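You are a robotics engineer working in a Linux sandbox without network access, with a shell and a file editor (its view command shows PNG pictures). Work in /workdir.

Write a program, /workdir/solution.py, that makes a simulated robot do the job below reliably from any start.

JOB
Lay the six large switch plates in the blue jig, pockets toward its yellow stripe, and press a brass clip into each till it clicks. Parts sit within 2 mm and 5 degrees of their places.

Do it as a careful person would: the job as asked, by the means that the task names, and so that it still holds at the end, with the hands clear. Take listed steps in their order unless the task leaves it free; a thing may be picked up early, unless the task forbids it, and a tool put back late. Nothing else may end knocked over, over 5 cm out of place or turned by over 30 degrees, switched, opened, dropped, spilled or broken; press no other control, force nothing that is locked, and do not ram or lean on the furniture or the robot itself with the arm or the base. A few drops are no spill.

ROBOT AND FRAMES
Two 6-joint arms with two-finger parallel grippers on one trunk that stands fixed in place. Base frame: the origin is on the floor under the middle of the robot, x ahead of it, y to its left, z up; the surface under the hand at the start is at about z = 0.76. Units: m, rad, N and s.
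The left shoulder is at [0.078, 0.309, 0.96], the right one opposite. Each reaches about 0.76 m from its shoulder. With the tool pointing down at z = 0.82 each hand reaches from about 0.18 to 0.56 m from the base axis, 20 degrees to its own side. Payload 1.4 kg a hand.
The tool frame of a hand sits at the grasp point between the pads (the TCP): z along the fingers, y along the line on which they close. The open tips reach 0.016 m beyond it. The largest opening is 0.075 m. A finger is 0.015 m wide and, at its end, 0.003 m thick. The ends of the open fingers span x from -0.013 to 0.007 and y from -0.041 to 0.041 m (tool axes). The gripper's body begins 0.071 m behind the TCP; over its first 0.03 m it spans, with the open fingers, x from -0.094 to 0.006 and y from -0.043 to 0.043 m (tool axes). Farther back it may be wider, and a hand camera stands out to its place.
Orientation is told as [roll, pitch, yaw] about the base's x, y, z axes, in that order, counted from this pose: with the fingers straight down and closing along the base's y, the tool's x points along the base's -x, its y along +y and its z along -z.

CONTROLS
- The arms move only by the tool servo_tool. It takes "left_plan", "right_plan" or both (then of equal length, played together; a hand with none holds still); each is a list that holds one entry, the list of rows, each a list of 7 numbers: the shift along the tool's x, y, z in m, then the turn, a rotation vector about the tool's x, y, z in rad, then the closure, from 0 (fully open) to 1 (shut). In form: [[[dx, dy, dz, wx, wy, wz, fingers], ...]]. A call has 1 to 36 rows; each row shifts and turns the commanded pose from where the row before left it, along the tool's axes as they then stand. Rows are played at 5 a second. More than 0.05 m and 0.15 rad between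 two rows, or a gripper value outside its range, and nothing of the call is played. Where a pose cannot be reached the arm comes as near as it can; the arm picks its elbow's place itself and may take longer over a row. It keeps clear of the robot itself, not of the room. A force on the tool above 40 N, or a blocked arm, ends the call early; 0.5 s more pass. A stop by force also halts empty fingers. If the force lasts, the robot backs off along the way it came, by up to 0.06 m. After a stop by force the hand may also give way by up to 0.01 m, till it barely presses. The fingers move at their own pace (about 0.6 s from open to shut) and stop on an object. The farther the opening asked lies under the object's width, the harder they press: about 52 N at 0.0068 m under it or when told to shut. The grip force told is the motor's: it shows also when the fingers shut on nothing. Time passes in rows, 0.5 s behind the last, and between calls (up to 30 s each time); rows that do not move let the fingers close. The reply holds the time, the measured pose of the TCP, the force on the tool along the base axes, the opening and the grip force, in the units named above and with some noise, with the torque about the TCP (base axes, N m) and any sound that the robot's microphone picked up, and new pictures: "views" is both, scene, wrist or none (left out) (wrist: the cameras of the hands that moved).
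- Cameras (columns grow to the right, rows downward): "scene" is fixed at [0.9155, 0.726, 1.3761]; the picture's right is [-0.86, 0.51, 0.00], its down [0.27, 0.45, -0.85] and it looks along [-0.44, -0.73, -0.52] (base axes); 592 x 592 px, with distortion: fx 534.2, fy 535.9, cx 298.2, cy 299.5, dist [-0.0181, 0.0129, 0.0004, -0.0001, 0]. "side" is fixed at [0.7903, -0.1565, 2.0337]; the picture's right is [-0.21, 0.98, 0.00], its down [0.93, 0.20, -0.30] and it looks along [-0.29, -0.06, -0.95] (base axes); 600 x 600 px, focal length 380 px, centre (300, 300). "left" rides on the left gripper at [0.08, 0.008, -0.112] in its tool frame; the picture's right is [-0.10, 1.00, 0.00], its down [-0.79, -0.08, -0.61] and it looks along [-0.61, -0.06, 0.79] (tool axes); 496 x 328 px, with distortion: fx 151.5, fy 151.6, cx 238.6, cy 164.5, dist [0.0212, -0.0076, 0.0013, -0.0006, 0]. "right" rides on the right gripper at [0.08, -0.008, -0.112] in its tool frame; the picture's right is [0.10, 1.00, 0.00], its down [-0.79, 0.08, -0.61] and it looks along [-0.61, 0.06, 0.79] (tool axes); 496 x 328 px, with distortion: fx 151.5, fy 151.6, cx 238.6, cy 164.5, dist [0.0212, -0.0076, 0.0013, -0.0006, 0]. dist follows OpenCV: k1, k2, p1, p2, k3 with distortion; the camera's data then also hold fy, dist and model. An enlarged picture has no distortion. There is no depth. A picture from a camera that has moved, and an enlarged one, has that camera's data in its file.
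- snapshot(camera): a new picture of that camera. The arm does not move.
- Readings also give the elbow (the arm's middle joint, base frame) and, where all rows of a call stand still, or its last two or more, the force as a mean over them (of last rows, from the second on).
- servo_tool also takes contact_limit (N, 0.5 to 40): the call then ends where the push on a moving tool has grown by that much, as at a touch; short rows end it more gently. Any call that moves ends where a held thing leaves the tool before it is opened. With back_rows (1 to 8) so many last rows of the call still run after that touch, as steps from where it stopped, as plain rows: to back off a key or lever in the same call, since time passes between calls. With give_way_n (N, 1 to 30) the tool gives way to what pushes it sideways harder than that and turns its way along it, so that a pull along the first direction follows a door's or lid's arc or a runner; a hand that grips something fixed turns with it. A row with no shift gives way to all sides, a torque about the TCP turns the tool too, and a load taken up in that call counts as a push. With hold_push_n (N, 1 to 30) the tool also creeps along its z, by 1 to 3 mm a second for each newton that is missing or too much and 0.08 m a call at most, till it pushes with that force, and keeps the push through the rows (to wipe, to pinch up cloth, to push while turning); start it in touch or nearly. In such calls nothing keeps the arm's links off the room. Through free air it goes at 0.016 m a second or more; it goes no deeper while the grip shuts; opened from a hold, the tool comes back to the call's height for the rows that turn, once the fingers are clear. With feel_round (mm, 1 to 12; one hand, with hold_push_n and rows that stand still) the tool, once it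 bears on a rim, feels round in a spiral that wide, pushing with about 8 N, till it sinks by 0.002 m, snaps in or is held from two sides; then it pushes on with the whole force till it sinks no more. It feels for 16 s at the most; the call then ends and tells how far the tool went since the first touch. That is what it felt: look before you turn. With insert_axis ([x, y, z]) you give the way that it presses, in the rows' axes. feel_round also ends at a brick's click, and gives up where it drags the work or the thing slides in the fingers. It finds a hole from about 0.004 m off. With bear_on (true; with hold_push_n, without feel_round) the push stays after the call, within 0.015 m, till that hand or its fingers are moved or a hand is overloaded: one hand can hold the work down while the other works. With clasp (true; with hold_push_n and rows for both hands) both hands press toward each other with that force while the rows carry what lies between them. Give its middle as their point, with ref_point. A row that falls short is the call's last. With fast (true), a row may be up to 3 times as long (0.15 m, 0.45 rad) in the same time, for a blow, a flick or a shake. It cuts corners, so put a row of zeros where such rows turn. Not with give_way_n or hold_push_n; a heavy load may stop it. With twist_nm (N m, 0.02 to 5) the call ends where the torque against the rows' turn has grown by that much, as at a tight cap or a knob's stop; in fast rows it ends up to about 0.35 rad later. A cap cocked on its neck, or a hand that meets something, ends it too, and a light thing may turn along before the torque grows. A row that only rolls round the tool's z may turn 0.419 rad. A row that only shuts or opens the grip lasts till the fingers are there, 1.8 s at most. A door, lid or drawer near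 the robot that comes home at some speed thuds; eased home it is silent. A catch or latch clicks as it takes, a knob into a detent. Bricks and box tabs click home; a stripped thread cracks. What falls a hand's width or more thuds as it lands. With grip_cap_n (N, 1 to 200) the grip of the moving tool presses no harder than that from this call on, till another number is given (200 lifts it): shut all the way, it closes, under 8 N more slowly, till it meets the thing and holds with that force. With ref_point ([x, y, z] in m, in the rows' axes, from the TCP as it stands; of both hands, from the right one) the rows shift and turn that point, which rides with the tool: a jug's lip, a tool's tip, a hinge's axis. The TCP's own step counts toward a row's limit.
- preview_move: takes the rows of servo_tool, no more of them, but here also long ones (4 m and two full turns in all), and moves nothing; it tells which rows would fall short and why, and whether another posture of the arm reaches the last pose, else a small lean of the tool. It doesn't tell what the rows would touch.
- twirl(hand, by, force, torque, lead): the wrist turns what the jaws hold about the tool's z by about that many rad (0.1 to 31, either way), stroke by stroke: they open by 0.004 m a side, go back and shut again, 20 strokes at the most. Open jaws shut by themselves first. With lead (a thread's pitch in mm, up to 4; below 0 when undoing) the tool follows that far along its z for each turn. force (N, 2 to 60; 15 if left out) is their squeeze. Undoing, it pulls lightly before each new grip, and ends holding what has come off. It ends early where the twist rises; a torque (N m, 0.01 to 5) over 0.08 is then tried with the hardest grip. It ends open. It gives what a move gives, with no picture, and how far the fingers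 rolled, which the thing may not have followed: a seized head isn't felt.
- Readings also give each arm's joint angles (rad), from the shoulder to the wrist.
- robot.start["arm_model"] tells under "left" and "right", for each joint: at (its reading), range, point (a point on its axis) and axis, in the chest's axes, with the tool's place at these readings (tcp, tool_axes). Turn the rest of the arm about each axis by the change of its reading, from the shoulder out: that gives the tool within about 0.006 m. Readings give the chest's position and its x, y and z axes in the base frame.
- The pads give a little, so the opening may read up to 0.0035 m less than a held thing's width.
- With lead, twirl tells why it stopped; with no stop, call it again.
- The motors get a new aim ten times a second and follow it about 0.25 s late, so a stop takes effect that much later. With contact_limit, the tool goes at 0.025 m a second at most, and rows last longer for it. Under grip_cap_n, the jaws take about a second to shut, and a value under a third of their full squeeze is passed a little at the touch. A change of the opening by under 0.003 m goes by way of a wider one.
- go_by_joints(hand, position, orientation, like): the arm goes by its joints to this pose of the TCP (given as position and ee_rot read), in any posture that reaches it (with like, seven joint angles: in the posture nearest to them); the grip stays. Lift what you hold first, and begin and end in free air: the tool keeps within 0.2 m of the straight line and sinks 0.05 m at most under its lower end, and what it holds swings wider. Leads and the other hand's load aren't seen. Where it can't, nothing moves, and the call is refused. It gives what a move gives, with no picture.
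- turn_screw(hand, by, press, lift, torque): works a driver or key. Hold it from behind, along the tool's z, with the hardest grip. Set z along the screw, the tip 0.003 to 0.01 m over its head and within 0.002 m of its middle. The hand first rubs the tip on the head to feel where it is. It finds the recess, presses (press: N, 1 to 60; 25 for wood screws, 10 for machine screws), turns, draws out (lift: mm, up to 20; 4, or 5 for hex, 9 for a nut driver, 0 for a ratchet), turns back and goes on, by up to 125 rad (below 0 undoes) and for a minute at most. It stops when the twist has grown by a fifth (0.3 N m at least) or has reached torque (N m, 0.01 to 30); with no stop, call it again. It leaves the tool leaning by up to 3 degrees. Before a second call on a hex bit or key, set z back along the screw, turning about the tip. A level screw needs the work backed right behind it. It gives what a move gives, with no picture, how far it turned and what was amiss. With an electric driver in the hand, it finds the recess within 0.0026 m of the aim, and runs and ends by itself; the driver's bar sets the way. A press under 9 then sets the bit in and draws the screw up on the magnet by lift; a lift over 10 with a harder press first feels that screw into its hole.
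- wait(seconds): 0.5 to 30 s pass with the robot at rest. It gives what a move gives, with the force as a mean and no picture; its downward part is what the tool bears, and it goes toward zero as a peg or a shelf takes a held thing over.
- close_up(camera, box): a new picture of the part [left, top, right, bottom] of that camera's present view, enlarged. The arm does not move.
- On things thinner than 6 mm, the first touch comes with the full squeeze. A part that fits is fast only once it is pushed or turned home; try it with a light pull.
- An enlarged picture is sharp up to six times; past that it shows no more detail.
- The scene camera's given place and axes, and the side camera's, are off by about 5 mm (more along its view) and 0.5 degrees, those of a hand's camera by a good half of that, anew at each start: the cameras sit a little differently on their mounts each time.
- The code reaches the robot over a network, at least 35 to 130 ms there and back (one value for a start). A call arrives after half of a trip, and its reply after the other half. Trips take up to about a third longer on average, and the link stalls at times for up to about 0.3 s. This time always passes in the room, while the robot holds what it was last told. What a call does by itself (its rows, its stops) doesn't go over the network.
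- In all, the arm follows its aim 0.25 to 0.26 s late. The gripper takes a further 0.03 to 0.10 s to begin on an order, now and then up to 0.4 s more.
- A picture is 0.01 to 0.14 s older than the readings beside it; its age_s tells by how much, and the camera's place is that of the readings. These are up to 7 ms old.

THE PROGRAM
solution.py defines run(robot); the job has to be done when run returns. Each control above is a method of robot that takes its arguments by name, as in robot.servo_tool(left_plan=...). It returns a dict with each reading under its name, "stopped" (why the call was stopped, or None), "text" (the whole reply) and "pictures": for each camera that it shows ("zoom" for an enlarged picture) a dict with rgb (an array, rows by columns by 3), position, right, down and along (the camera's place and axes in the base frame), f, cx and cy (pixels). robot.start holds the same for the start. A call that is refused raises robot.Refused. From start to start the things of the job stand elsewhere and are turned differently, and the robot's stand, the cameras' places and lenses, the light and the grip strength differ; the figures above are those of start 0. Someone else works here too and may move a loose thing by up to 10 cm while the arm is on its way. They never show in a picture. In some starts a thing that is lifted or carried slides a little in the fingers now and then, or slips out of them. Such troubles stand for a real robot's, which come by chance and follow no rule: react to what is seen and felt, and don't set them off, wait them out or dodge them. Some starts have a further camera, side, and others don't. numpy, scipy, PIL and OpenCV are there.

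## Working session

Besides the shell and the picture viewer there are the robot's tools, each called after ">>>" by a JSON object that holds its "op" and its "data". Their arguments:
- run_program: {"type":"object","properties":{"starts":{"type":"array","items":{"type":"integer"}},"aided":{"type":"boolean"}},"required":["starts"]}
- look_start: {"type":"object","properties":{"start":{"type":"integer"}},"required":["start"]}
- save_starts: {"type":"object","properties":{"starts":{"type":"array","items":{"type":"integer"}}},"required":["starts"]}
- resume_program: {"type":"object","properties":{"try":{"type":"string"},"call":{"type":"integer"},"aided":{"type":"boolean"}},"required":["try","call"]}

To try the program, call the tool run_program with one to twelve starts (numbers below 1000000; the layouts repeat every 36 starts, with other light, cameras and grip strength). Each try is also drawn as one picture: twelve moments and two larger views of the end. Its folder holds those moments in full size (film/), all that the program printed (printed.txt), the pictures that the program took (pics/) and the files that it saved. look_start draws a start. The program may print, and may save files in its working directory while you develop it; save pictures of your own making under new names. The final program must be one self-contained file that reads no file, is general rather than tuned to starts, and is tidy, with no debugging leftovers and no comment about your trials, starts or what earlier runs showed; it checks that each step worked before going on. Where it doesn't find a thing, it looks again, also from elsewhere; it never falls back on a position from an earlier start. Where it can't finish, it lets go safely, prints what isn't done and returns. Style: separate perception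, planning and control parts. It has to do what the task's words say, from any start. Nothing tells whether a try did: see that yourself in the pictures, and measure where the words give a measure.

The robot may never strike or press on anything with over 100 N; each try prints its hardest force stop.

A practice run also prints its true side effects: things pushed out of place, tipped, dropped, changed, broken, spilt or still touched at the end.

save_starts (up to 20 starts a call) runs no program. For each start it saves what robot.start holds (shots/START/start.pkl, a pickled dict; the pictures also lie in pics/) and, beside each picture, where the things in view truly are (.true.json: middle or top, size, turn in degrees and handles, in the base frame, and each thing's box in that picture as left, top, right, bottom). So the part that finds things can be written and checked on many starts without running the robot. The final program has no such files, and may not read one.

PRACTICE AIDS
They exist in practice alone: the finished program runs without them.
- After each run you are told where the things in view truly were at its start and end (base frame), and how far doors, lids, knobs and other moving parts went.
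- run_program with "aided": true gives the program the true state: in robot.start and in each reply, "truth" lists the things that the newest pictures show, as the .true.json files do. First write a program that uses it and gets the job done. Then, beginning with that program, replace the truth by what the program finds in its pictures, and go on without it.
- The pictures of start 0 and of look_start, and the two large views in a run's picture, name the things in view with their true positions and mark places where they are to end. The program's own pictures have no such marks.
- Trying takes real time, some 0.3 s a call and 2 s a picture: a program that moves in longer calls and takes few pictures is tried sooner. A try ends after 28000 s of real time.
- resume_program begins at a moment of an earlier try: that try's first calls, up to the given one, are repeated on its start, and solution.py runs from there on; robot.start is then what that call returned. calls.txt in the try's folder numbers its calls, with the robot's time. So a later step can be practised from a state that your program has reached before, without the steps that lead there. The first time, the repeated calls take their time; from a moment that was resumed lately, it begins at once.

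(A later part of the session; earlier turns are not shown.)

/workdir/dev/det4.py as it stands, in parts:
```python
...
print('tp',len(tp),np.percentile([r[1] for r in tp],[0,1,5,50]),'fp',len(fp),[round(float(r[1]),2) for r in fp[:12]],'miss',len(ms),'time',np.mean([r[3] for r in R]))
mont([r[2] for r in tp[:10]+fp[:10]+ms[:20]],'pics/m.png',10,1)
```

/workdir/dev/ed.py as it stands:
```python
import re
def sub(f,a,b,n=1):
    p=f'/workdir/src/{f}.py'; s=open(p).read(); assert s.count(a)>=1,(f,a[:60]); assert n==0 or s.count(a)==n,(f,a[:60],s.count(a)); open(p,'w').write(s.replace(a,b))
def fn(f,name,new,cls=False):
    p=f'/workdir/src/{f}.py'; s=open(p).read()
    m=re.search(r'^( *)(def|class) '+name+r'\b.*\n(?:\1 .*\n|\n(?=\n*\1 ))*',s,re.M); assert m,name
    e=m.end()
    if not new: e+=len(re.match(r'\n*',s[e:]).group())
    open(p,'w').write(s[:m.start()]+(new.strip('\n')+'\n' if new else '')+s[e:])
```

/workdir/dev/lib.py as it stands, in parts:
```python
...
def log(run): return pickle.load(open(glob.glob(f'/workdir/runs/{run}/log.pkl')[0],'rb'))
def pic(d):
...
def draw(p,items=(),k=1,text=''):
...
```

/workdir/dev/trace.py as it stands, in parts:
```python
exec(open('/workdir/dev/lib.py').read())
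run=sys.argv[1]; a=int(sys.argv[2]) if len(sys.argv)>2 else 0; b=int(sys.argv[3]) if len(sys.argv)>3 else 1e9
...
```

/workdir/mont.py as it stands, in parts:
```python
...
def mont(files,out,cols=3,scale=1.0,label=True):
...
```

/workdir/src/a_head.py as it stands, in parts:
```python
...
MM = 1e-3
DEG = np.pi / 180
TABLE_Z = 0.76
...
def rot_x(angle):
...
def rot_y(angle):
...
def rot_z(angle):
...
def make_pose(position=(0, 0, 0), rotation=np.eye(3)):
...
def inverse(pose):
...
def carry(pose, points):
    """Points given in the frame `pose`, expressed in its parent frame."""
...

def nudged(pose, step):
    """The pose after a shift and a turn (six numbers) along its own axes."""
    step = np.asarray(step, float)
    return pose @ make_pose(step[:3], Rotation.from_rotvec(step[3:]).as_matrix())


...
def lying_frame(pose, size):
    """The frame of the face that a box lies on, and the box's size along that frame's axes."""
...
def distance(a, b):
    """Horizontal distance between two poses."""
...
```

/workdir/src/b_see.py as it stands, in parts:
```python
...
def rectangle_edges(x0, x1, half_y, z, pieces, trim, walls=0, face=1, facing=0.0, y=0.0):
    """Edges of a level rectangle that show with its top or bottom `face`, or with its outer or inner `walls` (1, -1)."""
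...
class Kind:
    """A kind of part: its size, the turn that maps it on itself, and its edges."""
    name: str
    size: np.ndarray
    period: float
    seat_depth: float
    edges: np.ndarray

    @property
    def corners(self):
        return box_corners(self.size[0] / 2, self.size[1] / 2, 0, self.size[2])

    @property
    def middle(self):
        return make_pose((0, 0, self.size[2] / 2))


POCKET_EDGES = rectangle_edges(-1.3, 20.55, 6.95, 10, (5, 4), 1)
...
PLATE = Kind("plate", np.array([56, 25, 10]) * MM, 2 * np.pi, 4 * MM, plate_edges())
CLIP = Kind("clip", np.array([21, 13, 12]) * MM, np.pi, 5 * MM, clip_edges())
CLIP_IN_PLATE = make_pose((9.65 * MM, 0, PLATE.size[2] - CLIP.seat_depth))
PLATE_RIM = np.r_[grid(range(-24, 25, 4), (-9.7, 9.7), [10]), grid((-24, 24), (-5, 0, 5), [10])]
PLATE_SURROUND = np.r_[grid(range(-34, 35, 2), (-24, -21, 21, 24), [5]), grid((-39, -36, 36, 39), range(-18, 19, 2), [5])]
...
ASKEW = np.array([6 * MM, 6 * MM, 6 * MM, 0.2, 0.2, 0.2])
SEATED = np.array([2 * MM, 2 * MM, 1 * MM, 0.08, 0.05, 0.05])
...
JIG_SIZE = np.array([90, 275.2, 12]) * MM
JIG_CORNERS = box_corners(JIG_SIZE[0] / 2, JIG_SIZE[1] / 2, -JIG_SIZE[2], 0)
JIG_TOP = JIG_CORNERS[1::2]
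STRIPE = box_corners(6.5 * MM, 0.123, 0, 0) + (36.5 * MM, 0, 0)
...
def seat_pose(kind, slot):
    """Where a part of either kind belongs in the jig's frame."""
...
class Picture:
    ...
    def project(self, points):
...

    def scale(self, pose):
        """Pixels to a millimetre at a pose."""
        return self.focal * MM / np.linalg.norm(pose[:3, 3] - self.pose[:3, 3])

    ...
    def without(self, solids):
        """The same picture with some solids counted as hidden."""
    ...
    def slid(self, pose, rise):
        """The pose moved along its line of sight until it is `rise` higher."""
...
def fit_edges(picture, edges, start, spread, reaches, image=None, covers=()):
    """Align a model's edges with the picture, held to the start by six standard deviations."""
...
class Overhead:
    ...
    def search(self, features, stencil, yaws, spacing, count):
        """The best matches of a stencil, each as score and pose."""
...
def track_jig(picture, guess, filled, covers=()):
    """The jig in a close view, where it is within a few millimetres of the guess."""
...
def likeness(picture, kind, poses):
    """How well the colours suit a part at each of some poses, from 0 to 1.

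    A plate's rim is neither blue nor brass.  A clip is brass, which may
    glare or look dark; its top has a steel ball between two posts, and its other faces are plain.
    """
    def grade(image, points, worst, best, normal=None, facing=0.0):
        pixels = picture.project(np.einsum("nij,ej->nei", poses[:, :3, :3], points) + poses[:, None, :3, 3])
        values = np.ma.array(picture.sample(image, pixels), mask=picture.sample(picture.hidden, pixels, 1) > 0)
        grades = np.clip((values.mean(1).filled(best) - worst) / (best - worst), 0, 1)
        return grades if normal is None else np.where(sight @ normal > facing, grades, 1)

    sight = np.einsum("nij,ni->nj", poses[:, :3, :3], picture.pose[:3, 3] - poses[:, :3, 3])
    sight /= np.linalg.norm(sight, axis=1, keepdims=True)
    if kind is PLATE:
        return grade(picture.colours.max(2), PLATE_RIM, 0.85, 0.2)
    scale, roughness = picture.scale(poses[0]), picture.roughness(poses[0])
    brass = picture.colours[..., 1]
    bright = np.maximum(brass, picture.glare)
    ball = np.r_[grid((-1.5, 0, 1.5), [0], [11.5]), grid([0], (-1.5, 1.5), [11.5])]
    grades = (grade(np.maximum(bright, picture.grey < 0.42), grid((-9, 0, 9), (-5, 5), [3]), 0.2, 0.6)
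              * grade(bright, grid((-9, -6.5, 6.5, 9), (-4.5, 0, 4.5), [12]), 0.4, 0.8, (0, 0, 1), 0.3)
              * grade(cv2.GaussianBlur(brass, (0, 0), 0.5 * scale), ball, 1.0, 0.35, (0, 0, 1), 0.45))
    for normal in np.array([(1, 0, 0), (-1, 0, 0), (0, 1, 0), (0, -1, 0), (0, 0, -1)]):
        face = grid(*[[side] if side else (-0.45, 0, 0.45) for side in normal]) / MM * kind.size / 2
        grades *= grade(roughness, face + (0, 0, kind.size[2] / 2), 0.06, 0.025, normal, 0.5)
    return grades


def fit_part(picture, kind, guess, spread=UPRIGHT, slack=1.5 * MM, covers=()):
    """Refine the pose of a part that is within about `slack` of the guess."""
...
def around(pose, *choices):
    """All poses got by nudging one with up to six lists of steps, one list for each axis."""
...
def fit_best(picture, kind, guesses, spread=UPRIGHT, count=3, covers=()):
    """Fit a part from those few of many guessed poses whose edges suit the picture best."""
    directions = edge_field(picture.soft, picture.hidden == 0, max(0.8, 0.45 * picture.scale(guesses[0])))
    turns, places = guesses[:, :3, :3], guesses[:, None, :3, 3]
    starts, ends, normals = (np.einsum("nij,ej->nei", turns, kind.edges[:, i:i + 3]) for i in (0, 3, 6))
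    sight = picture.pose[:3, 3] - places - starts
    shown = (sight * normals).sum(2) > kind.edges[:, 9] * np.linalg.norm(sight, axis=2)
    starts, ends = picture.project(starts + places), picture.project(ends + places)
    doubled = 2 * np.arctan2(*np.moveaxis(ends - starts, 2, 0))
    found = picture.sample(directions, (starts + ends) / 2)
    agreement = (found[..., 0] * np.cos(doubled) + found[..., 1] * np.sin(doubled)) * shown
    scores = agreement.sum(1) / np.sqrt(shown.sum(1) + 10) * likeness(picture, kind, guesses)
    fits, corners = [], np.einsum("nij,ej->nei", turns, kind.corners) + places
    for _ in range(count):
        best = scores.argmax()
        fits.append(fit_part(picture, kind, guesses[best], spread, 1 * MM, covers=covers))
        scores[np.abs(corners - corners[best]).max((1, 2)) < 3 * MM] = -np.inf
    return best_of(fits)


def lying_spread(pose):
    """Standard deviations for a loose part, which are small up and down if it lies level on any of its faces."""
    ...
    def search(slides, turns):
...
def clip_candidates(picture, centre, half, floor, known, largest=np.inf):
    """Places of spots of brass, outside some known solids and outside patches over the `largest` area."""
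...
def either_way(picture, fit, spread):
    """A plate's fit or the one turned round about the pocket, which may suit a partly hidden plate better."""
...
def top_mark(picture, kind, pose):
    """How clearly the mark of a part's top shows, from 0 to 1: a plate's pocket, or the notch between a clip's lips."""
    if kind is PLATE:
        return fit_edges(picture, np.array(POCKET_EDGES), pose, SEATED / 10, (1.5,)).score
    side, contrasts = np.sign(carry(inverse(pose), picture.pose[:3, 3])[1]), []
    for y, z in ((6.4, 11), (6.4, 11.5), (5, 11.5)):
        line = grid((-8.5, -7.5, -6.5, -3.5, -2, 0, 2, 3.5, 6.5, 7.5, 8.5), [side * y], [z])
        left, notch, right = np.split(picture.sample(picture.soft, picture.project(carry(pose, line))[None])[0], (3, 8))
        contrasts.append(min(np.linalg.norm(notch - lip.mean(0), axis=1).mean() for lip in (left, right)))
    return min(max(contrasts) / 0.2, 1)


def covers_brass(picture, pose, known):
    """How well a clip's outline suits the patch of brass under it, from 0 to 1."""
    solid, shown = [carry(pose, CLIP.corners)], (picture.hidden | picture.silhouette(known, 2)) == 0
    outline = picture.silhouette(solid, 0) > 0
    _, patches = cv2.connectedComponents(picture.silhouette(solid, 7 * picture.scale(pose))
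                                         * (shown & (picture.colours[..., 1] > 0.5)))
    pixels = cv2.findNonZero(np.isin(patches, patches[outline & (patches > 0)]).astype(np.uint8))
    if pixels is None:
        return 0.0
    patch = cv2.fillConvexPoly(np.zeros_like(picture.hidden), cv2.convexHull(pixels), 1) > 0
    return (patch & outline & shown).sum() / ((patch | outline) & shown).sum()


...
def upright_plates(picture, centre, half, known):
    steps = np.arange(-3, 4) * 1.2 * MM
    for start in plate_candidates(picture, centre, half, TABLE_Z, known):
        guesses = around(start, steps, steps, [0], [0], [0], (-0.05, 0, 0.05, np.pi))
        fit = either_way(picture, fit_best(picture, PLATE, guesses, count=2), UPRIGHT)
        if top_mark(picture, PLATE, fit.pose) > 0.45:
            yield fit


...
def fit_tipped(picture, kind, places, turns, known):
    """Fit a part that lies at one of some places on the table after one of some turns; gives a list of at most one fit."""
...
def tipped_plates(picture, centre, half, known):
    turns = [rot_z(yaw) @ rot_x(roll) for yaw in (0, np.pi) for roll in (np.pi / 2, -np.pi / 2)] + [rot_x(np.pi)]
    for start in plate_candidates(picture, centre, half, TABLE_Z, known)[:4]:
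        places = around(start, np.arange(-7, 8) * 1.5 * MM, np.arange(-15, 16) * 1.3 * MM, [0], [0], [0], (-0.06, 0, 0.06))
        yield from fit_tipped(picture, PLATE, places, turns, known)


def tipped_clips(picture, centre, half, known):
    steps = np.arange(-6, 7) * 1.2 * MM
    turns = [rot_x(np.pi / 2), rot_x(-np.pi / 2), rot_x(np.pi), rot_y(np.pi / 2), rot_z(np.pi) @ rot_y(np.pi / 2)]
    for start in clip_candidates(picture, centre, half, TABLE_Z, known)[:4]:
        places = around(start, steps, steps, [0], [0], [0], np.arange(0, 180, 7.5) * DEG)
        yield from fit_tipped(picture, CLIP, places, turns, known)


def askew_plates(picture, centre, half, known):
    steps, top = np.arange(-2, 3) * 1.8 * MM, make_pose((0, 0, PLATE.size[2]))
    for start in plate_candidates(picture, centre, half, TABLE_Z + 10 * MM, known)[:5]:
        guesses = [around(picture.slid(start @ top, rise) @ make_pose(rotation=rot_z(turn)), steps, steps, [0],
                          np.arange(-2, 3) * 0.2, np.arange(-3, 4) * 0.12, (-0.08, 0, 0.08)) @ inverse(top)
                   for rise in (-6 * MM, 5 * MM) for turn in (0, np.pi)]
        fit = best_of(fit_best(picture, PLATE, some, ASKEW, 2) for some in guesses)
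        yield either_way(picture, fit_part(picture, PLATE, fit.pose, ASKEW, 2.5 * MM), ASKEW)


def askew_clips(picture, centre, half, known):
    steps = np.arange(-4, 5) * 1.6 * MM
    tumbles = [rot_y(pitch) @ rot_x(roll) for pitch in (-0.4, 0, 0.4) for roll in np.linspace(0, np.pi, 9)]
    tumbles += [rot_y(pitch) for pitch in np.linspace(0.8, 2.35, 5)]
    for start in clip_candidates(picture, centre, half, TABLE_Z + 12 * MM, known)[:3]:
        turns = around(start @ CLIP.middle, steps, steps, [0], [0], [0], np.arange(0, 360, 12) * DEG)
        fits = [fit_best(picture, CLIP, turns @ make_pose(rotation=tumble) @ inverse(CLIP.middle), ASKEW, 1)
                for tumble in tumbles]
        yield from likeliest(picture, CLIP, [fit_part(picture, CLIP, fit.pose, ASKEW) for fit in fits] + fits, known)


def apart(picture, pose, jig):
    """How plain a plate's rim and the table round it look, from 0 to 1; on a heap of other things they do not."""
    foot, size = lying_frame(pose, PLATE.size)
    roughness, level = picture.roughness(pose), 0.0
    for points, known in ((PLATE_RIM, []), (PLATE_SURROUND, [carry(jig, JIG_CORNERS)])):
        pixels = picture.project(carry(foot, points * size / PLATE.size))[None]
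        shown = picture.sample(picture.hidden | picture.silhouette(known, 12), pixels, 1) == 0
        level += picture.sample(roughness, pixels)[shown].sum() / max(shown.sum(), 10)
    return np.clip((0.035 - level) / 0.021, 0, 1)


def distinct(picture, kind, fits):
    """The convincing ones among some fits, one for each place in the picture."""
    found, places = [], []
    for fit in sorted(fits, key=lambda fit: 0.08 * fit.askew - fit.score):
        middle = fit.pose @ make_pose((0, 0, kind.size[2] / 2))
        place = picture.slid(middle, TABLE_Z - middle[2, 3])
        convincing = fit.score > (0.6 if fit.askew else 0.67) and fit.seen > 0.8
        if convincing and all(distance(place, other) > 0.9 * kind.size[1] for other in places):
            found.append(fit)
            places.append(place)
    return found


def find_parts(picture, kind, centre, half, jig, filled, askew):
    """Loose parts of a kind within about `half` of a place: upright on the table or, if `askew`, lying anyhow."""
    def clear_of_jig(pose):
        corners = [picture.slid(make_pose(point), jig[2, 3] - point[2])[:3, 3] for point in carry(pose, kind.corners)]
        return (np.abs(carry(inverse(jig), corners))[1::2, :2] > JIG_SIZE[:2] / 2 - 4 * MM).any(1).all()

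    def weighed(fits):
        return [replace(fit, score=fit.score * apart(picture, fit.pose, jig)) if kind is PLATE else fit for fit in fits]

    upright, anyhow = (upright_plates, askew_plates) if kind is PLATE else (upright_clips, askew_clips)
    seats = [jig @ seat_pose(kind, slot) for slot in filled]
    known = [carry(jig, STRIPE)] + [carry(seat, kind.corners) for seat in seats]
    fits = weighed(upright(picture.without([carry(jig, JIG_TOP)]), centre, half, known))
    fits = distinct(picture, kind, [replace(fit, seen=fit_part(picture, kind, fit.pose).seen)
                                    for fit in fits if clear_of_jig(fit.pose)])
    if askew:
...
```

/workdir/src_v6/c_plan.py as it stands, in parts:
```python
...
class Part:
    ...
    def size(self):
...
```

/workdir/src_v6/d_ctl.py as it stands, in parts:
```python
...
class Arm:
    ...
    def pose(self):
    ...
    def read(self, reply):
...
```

```bash
cd /workdir; cat > /tmp/e3.py <<'E'
exec(open('/workdir/dev/ed.py').read())
sub('b_see','''    for points, known in ((PLATE_RIM, []), (PLATE_SURROUND, [carry(jig, JIG_CORNERS)])):
        pixels = picture.project(carry(foot, points * size / PLATE.size))[None]''','''    for points, known in ((PLATE_RIM * size / PLATE.size, []), (PLATE_SURROUND, [carry(jig, JIG_CORNERS)])):
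        pixels = picture.project(carry(foot, points))[None]''')
sub('b_see','clip_candidates(picture, centre, half, TABLE_Z, known)[:4]','clip_candidates(picture, centre, half, TABLE_Z, known, LARGEST_CLIP_PATCH)[:4]')
sub('b_see','clip_candidates(picture, centre, half, TABLE_Z + 12 * MM, known)[:3]','clip_candidates(picture, centre, half, TABLE_Z + 12 * MM, known, LARGEST_CLIP_PATCH)[:3]')
sub('b_see','''PLATE_RIM = np.r_[''','''LARGEST_CLIP_PATCH = (40 * MM) ** 2
PLATE_RIM = np.r_[''')
sub('b_see','middle = fit.pose @ make_pose((0, 0, kind.size[2] / 2))','middle = fit.pose @ kind.middle')
fn('b_see','find_parts','''
def clear_of_jig(picture, kind, pose, jig):
    """Tell whether the top of a part shows beside the jig rather than on it."""
    corners = sorted(carry(pose, kind.corners), key=lambda corner: corner[2])[4:]
    corners = [picture.slid(make_pose(corner), jig[2, 3] - corner[2])[:3, 3] for corner in corners]
    return (np.abs(carry(inverse(jig), corners))[:, :2] > JIG_SIZE[:2] / 2 - 4 * MM).any(1).all()


SEARCHES = {PLATE: (upright_plates, tipped_plates, askew_plates), CLIP: (upright_clips, tipped_clips, askew_clips)}


def find_parts(picture, kind, centre, half, jig, filled, askew):
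    """Loose parts of a kind within about `half` of a place: upright on the table or, if `askew`, lying anyhow."""
    def on_table(search):
        fits = search(picture.without([carry(jig, JIG_TOP)]), centre, half, known)
        return [replace(fit, seen=fit_part(picture, kind, fit.pose).seen)
                for fit in fits if clear_of_jig(picture, kind, fit.pose, jig)]

    def convincing(fits, askew):
        return distinct(picture, kind, [replace(fit, score=fit.score * apart(picture, fit.pose, jig) if kind is PLATE
                                                else fit.score, askew=askew) for fit in fits])

    upright, tipped, anyhow = SEARCHES[kind]
    seats = [jig @ seat_pose(kind, slot) for slot in filled]
    known = [carry(jig, STRIPE)] + [carry(seat, kind.corners) for seat in seats]
    fits = convincing(on_table(upright), False)
    if askew:
        known += [carry(fit.pose, kind.corners) for fit in fits if fit.score > 0.8 or kind is PLATE]
        fits += convincing(on_table(tipped), True)
        known += [carry(fit.pose, kind.corners) for fit in fits if fit.askew]
        fits += convincing([fit for fit in anyhow(picture, centre, half, known)
                            if -8 * MM < carry(fit.pose, kind.corners)[:, 2].min() - TABLE_Z < 0.03], True)
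    return [fit for fit in distinct(picture, kind, fits) if all(distance(fit.pose, seat) > 8 * MM for seat in seats)]
''')
E
python3 /tmp/e3.py
cat > dev/det5.py <<'E'
exec(open('/workdir/dev/lib.py').read())
# usage: det5.py kind stride runs... : re-run the askew search on logged pictures
import time,multiprocessing as mp
cv2.setNumThreads(1)
kind={'plate':PLATE,'clip':CLIP}[sys.argv[1]]
def crop(p,kind,pose,txt,S=200):
    c=p.project(carry(pose@kind.middle,[(0,0,0)]))[0]; k=S/(p.scale(pose)*(40 if kind is CLIP else 90))
    im=draw(p,[(kind.edges,pose)],k); t=p.project(carry(pose,[(0,0,.012),(0,0,.018)]))*k; cv2.arrowedLine(im,tuple(map(int,t[0])),tuple(map(int,t[1])),(0,255,0),2)
    im=cv2.getRectSubPix(im,(S,S),tuple(map(float,c*k)))
    for i,t in enumerate(txt.split('\n')): cv2.putText(im,t,(2,12+12*i),0,.4,(0,0,0),3); cv2.putText(im,t,(2,12+12*i),0,.4,(0,255,255))
    return im
def one(a):
    run,J,e=a; p=pic(e['picture']); t0=time.time()
    jig=track_jig(p,J,e['seated']['plate'],[carry(J@seat_pose(CLIP,s),CLIP.corners) for s in e['seated']['clip']]).pose
    F=find_parts(p,kind,e['point'][:2],0.05 if e['close'] else 0.14,jig,e['seated'][kind.name],True); dt=time.time()-t0
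    R=[crop(p,kind,f.pose,f"{run[9:]} {e['call']} {f.score:.2f}\n{'lvl' if lying_spread(f.pose) is not ASKEW else 'any'} z{(f.pose@kind.middle)[2,3]:.3f} up{f.pose[2,2]:.1f}") for f in F if f.askew]
    for o in e['fits']:
        if o['score'] and o['kind']==kind.name and not any(f.askew and distance(f.pose,o['pose'])<0.025 for f in F):
            R.append(crop(p,kind,o['pose'],f"{run[9:]} {e['call']} OLD\n{[round(float(f.score),2) for f in F if distance(f.pose,o['pose'])<0.025]}"))
    return R,dt
A=[]
for run in sys.argv[3:]:
    L=log(run); J=[e for e in L if e['tag']=='cal'][0]['jig']; A+=[(run,J,e) for e in L if e['tag']=='examine' and e['askew']==kind.name]
del L
with mp.Pool(2) as P: O=P.map(one,A[::int(sys.argv[2])],1)
R=sum((o[0] for o in O),[]); print(len(O),len(R),'time',np.mean([o[1] for o in O]),max(o[1] for o in O))
mont(R[:70],'pics/m.png',10,1)
E
time python3 dev/det5.py clip 4 $(ls runs | grep ^021_)
```

```text
Still running in the background as job /tmp/bash_jobs.1000/f3f448005bef (pid 5341).
```

```bash
cat /tmp/bash_jobs.1000/f3f448005bef/std*
```

```text
real	12m13.454s
user	19m25.873s
sys	2m2.470s
65 57 time 22.107425634677593 89.08897614479065
```

View /workdir/pics/m.png

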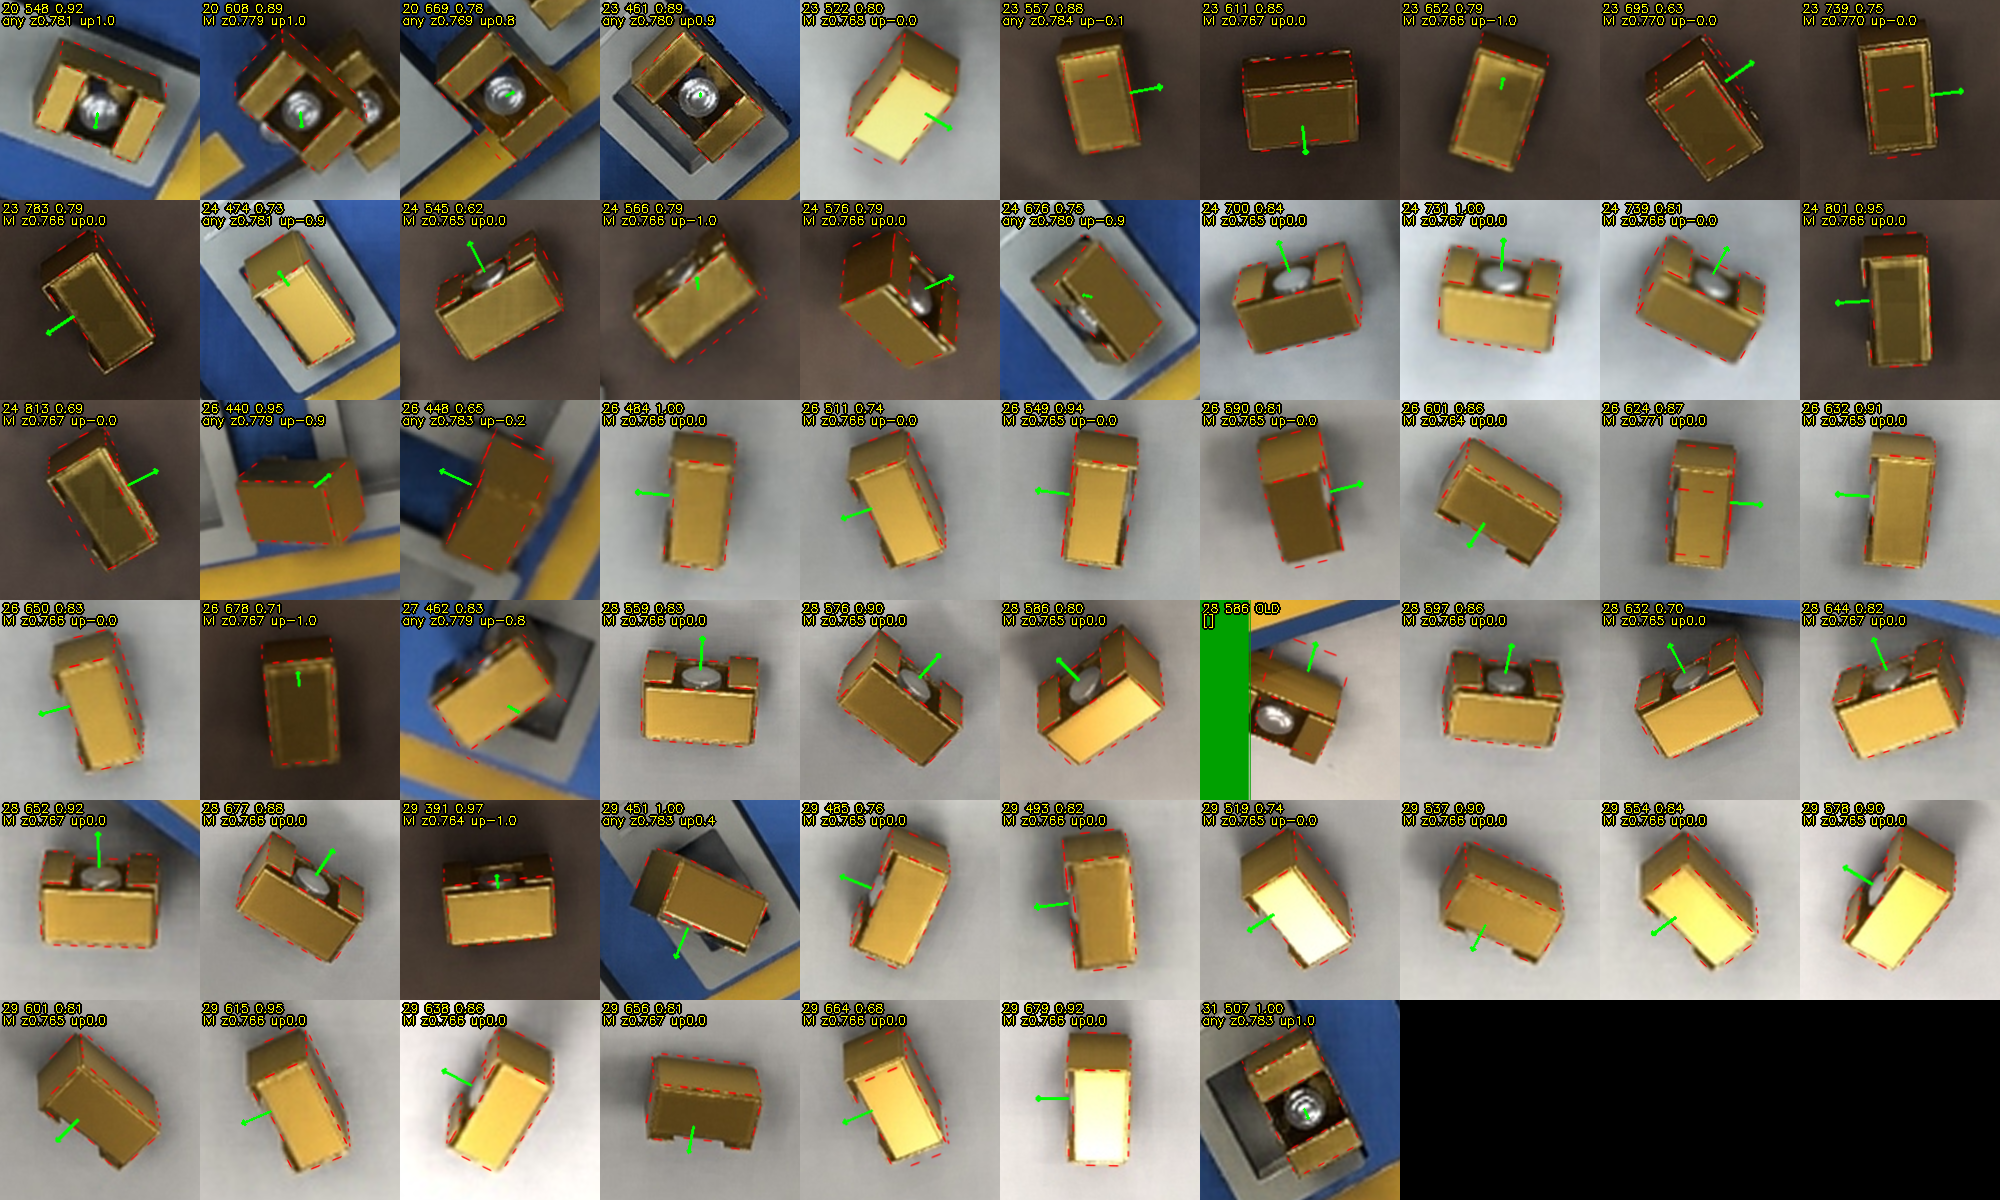

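```bash
cd /workdir; cat > /tmp/e4.py <<'E'
exec(open('/workdir/dev/ed.py').read())
sub('b_see','''    turns = [rot_x(np.pi / 2), rot_x(-np.pi / 2), rot_x(np.pi), rot_y(np.pi / 2), rot_z(np.pi) @ rot_y(np.pi / 2)]
''','''    turns = [rot_x(quarter * np.pi / 2) for quarter in (1, 2, 3)]
''')
E
python3 /tmp/e4.py
cat > /tmp/p1.py <<'E'
exec(open('/workdir/dev/lib.py').read())
import cProfile,pstats
cv2.setNumThreads(1)
L=log('021_start29'); J=[e for e in L if e['tag']=='cal'][0]['jig']
def go():
  for c in (449,466,485):
    e=[e for e in L if e['tag']=='examine' and e['call']==c][0]; p=pic(e['picture'])
    F=find_parts(p,CLIP,e['point'][:2],0.05 if e['close'] else 0.14,J,e['seated']['clip'],True); print([(round(f.score,3),f.askew,f.pose[:3,3]) for f in F])
cProfile.run('go()','/tmp/prof'); pstats.Stats('/tmp/prof').sort_stats('cumtime').print_stats(22)
E
OMP_NUM_THREADS=1 python3 /tmp/p1.py | cut -c1-150
```

```text
[(np.float64(0.846), True, array([0.396, 0.125, 0.778]))]
[(np.float64(0.74), True, array([0.484, 0.083, 0.766]))]
[(np.float64(0.76), True, array([0.487, 0.079, 0.765]))]
Tue Dec 22 03:52:06 2026    /tmp/prof

         3371855 function calls (3371846 primitive calls) in 41.685 seconds

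   Ordered by: cumulative time
   List reduced from 342 to 22 due to restriction <22>

   ncalls  tottime  percall  cumtime  percall filename:lineno(function)
        1    0.000    0.000   41.685   41.685 {built-in method builtins.exec}
        1    0.000    0.000   41.685   41.685 <string>:1(<module>)
        1    0.001    0.001   41.685   41.685 /tmp/p1.py:5(go)
        3    0.000    0.000   41.668   13.889 <string>:663(find_parts)
      128    3.407    0.027   38.759    0.303 <string>:407(fit_best)
        4    0.114    0.029   27.196    6.799 <string>:618(askew_clips)
     4463   19.689    0.004   19.689    0.004 {built-in method numpy._core._multiarray_umath.c_einsum}
      512    0.013    0.000   15.445    0.030 <string>:411(<genexpr>)
        6    0.001    0.000   14.471    2.412 <string>:665(on_table)
        5    0.000    0.000   10.708    2.142 <string>:600(tipped_clips)
        8    0.035    0.004   10.651    1.331 <string>:587(fit_tipped)
      439    0.265    0.001    8.935    0.020 <string>:362(likeness)
     3512    0.452    0.000    7.840    0.002 <string>:368(grade)
      311    0.007    0.000    5.856    0.019 <string>:391(fit_part)
    13315    2.347    0.000    5.232    0.000 <string>:129(project)
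      311    0.440    0.001    4.050    0.013 <string>:234(fit_edges)
       11    0.009    0.001    3.613    0.328 <string>:580(upright_clips)
    79095    3.324    0.000    3.324    0.000 {method 'reduce' of 'numpy.ufunc' objects}
      128    0.862    0.007    2.782    0.022 <string>:262(edge_field)
    31098    2.757    0.000    2.767    0.000 <string>:61(carry)
    22823    0.029    0.000    2.287    0.000 {method 'sum' of 'numpy.ndarray' objects}
```

```bash
cd /workdir; cat > /tmp/e5.py <<'E'
exec(open('/workdir/dev/ed.py').read())
sub('a_head','''def nudged(pose, step):''','''def carry_each(poses, points):
    """The same points carried by each of many poses."""
    return points @ poses[:, :3, :3].transpose(0, 2, 1).copy() + poses[:, None, :3, 3]


def nudged(pose, step):''')
sub('b_see','''    def scale(self, pose):''','''    def project_each(self, poses, points):
        """Pixels of the same points carried by each of many poses."""
        local = carry_each((inverse(self.pose) @ poses).astype(np.float32), points.astype(np.float32))
        return local[..., :2] * (self.focal / np.maximum(local[..., 2:], 1e-3)) + self.centre.astype(np.float32)

    def seen_from(self, poses):
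        """The camera's place in the frame of each of many poses."""
        return np.einsum("nij,ni->nj", poses[:, :3, :3], self.pose[:3, 3] - poses[:, :3, 3])

    def scale(self, pose):''')
sub('b_see','''picture.project(np.einsum("nij,ej->nei", poses[:, :3, :3], points) + poses[:, None, :3, 3])''','picture.project_each(poses, points)')
sub('b_see','''    sight = np.einsum("nij,ni->nj", poses[:, :3, :3], picture.pose[:3, 3] - poses[:, :3, 3])
''','''    sight = picture.seen_from(poses)
''')
sub('b_see','''    turns, places = guesses[:, :3, :3], guesses[:, None, :3, 3]
    starts, ends, normals = (np.einsum("nij,ej->nei", turns, kind.edges[:, i:i + 3]) for i in (0, 3, 6))
    sight = picture.pose[:3, 3] - places - starts
    shown = (sight * normals).sum(2) > kind.edges[:, 9] * np.linalg.norm(sight, axis=2)
    starts, ends = picture.project(starts + places), picture.project(ends + places)
''','''    starts, ends, normals, least = np.split(kind.edges, (3, 6, 9), axis=1)
    sight = picture.seen_from(guesses)
    shown = sight @ normals.T - (starts * normals).sum(1) > np.linalg.norm(sight, axis=1, keepdims=True) * least.T
    starts, ends = picture.project_each(guesses, starts), picture.project_each(guesses, ends)
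''')
sub('b_see','''np.einsum("nij,ej->nei", turns, kind.corners) + places''','carry_each(guesses, kind.corners)')
E
python3 /tmp/e5.py; OMP_NUM_THREADS=1 python3 /tmp/p1.py | cut -c1-150
```

```text
[(np.float64(0.846), True, array([0.396, 0.125, 0.778]))]
[(np.float64(0.74), True, array([0.484, 0.083, 0.766]))]
[(np.float64(0.76), True, array([0.487, 0.079, 0.765]))]
Tue Dec 22 03:52:44 2026    /tmp/prof

         3364574 function calls (3364565 primitive calls) in 18.535 seconds

   Ordered by: cumulative time
   List reduced from 344 to 22 due to restriction <22>

   ncalls  tottime  percall  cumtime  percall filename:lineno(function)
        1    0.000    0.000   18.535   18.535 {built-in method builtins.exec}
        1    0.000    0.000   18.535   18.535 <string>:1(<module>)
        1    0.001    0.001   18.535   18.535 /tmp/p1.py:5(go)
        3    0.000    0.000   18.512    6.171 <string>:671(find_parts)
      128    0.920    0.007   15.283    0.119 <string>:416(fit_best)
        4    0.035    0.009   11.914    2.978 <string>:626(askew_clips)
      311    0.009    0.000    6.984    0.022 <string>:400(fit_part)
        6    0.001    0.000    6.597    1.099 <string>:673(on_table)
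      439    0.286    0.001    5.283    0.012 <string>:371(likeness)
        5    0.000    0.000    5.125    1.025 <string>:608(tipped_clips)
        8    0.011    0.001    5.051    0.631 <string>:595(fit_tipped)
      311    0.536    0.002    4.851    0.016 <string>:243(fit_edges)
     3768    2.363    0.001    4.054    0.001 <string>:133(project_each)
     3512    0.172    0.000    3.992    0.001 <string>:377(grade)
      128    0.975    0.008    3.101    0.024 <string>:271(edge_field)
    79095    2.154    0.000    2.154    0.000 {method 'reduce' of 'numpy.ufunc' objects}
    22823    0.033    0.000    1.761    0.000 {method 'sum' of 'numpy.ndarray' objects}
     3896    1.480    0.000    1.582    0.000 <string>:66(carry_each)
     6220    0.348    0.000    1.348    0.000 <string>:77(step_between)
       11    0.003    0.000    1.288    0.117 <string>:588(upright_clips)
```

```bash
cd /workdir; time OMP_NUM_THREADS=1 timeout 570 python3 dev/det5.py plate 2 $(ls runs | grep ^021_)
```

```text
81 33 time 6.976111691675069 10.59830355644226
real	4m46.294s
user	8m54.632s
sys	0m25.588s
```

View /workdir/pics/m.png

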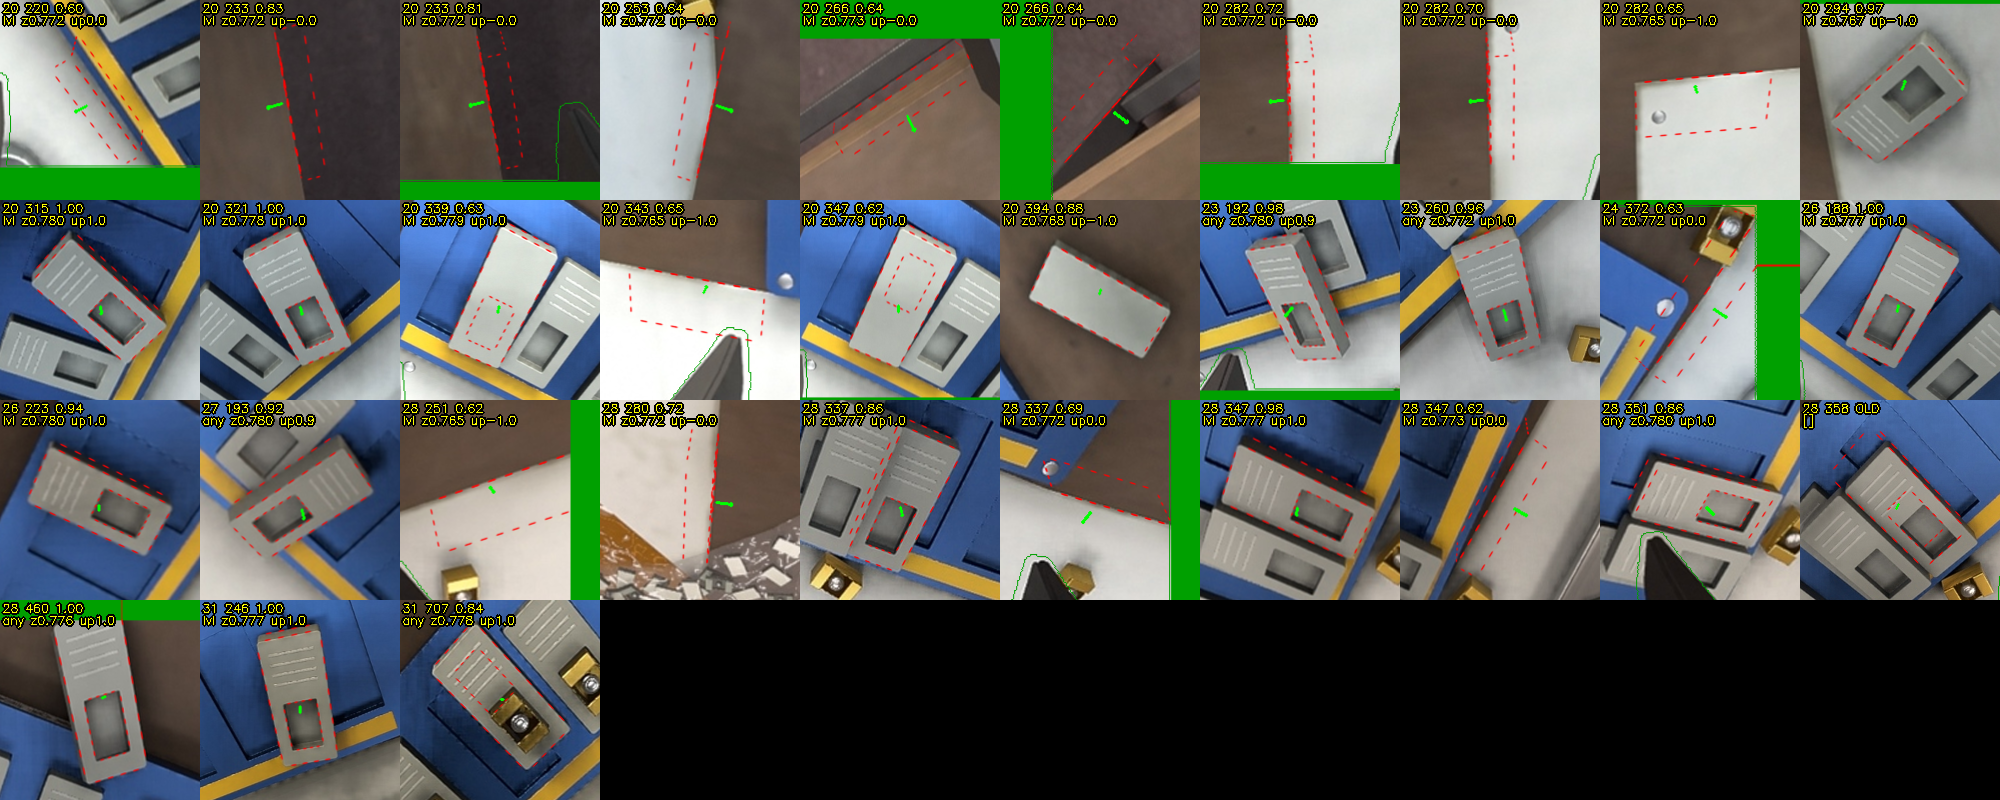

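```bash
cd /workdir; cat > /tmp/e6.py <<'E'
exec(open('/workdir/dev/ed.py').read())
sub('b_see','''    @property
    def middle(self):
        return make_pose((0, 0, self.size[2] / 2))
''','''    @property
    def middle(self):
        return make_pose((0, 0, self.size[2] / 2))

    def turned(self, pose, turn):
        """A part's pose after a turn about its middle."""
        return pose @ self.middle @ make_pose(rotation=turn) @ inverse(self.middle)
''')
sub('b_see','''        return fit_edges(picture, np.array(POCKET_EDGES), pose, SEATED / 10, (1.5,)).score''','''        return fit_edges(picture, np.array(POCKET_EDGES), pose, SEATED / 5, (2, 1.5)).score''')
sub('b_see','''def covers_brass(''','''def plate_is_tipped(picture, pose):
    """Tell whether all four sides of a tipped plate's upper face show, and no pocket where it should have none."""
    foot, (length, width, height) = lying_frame(pose, PLATE.size / MM * MM)
    outline = rectangle_edges(-length / 2 / MM, length / 2 / MM, width / 2 / MM, height / MM, (4, 4), 1.5)
    sides = [fit_edges(picture, side, foot, SEATED / 5, (2, 1.5)).score for side in np.split(np.array(outline), 4)]
    pockets = [top_mark(picture, PLATE, PLATE.turned(pose, flip)) for flip in (rot_x(np.pi), rot_y(np.pi))]
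    return min(sides) > 0.5 and max(pockets) < POCKET_SHOWS


def covers_brass(''')
sub('b_see','lying_frame(pose, PLATE.size / MM * MM)','lying_frame(pose, PLATE.size)')
sub('b_see','top_mark(picture, PLATE, fit.pose) > 0.45','top_mark(picture, PLATE, fit.pose) > POCKET_SHOWS')
sub('b_see','''LARGEST_CLIP_PATCH = ''','''POCKET_SHOWS = 0.45
LARGEST_CLIP_PATCH = ''')
sub('b_see','''        yield from fit_tipped(picture, PLATE, places, turns, known)''','''        yield from (fit for fit in fit_tipped(picture, PLATE, places, turns, known) if plate_is_tipped(picture, fit.pose))''')
sub('b_see','''        yield either_way(picture, fit_part(picture, PLATE, fit.pose, ASKEW, 2.5 * MM), ASKEW)
''','''        fit = either_way(picture, fit_part(picture, PLATE, fit.pose, ASKEW, 2.5 * MM), ASKEW)
        if top_mark(picture, PLATE, fit.pose) < POCKET_SHOWS:
            fit = fit_part(picture, PLATE, PLATE.turned(fit.pose, rot_x(np.pi)), ASKEW)
        if fit.pose[2, 2] > 0 or plate_is_tipped(picture, fit.pose):
            yield fit
''')
sub('b_see','turns = around(start @ CLIP.middle, steps, steps, [0], [0], [0], np.arange(0, 360, 12) * DEG)','places = around(start, steps, steps, [0], [0], [0], np.arange(0, 360, 12) * DEG)')
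sub('b_see','''        fits = [fit_best(picture, CLIP, turns @ make_pose(rotation=tumble) @ inverse(CLIP.middle), ASKEW, 1)
                for tumble in tumbles]''','''        fits = [fit_best(picture, CLIP, CLIP.turned(places, tumble), ASKEW, 1) for tumble in tumbles]''')
E
python3 /tmp/e6.py; sed -i 's/A\[::int(sys.argv\[2\])\]/A[int(os.environ.get("OFF",0))::int(sys.argv[2])]/; s/^import time,/import os,time,/' dev/det5.py; time OMP_NUM_THREADS=1 timeout 570 python3 dev/det5.py plate 2 $(ls runs | grep ^021_)
```

```text
81 18 time 7.148598782810164 10.23091721534729
real	4m53.277s
user	9m11.948s
sys	0m21.930s
```

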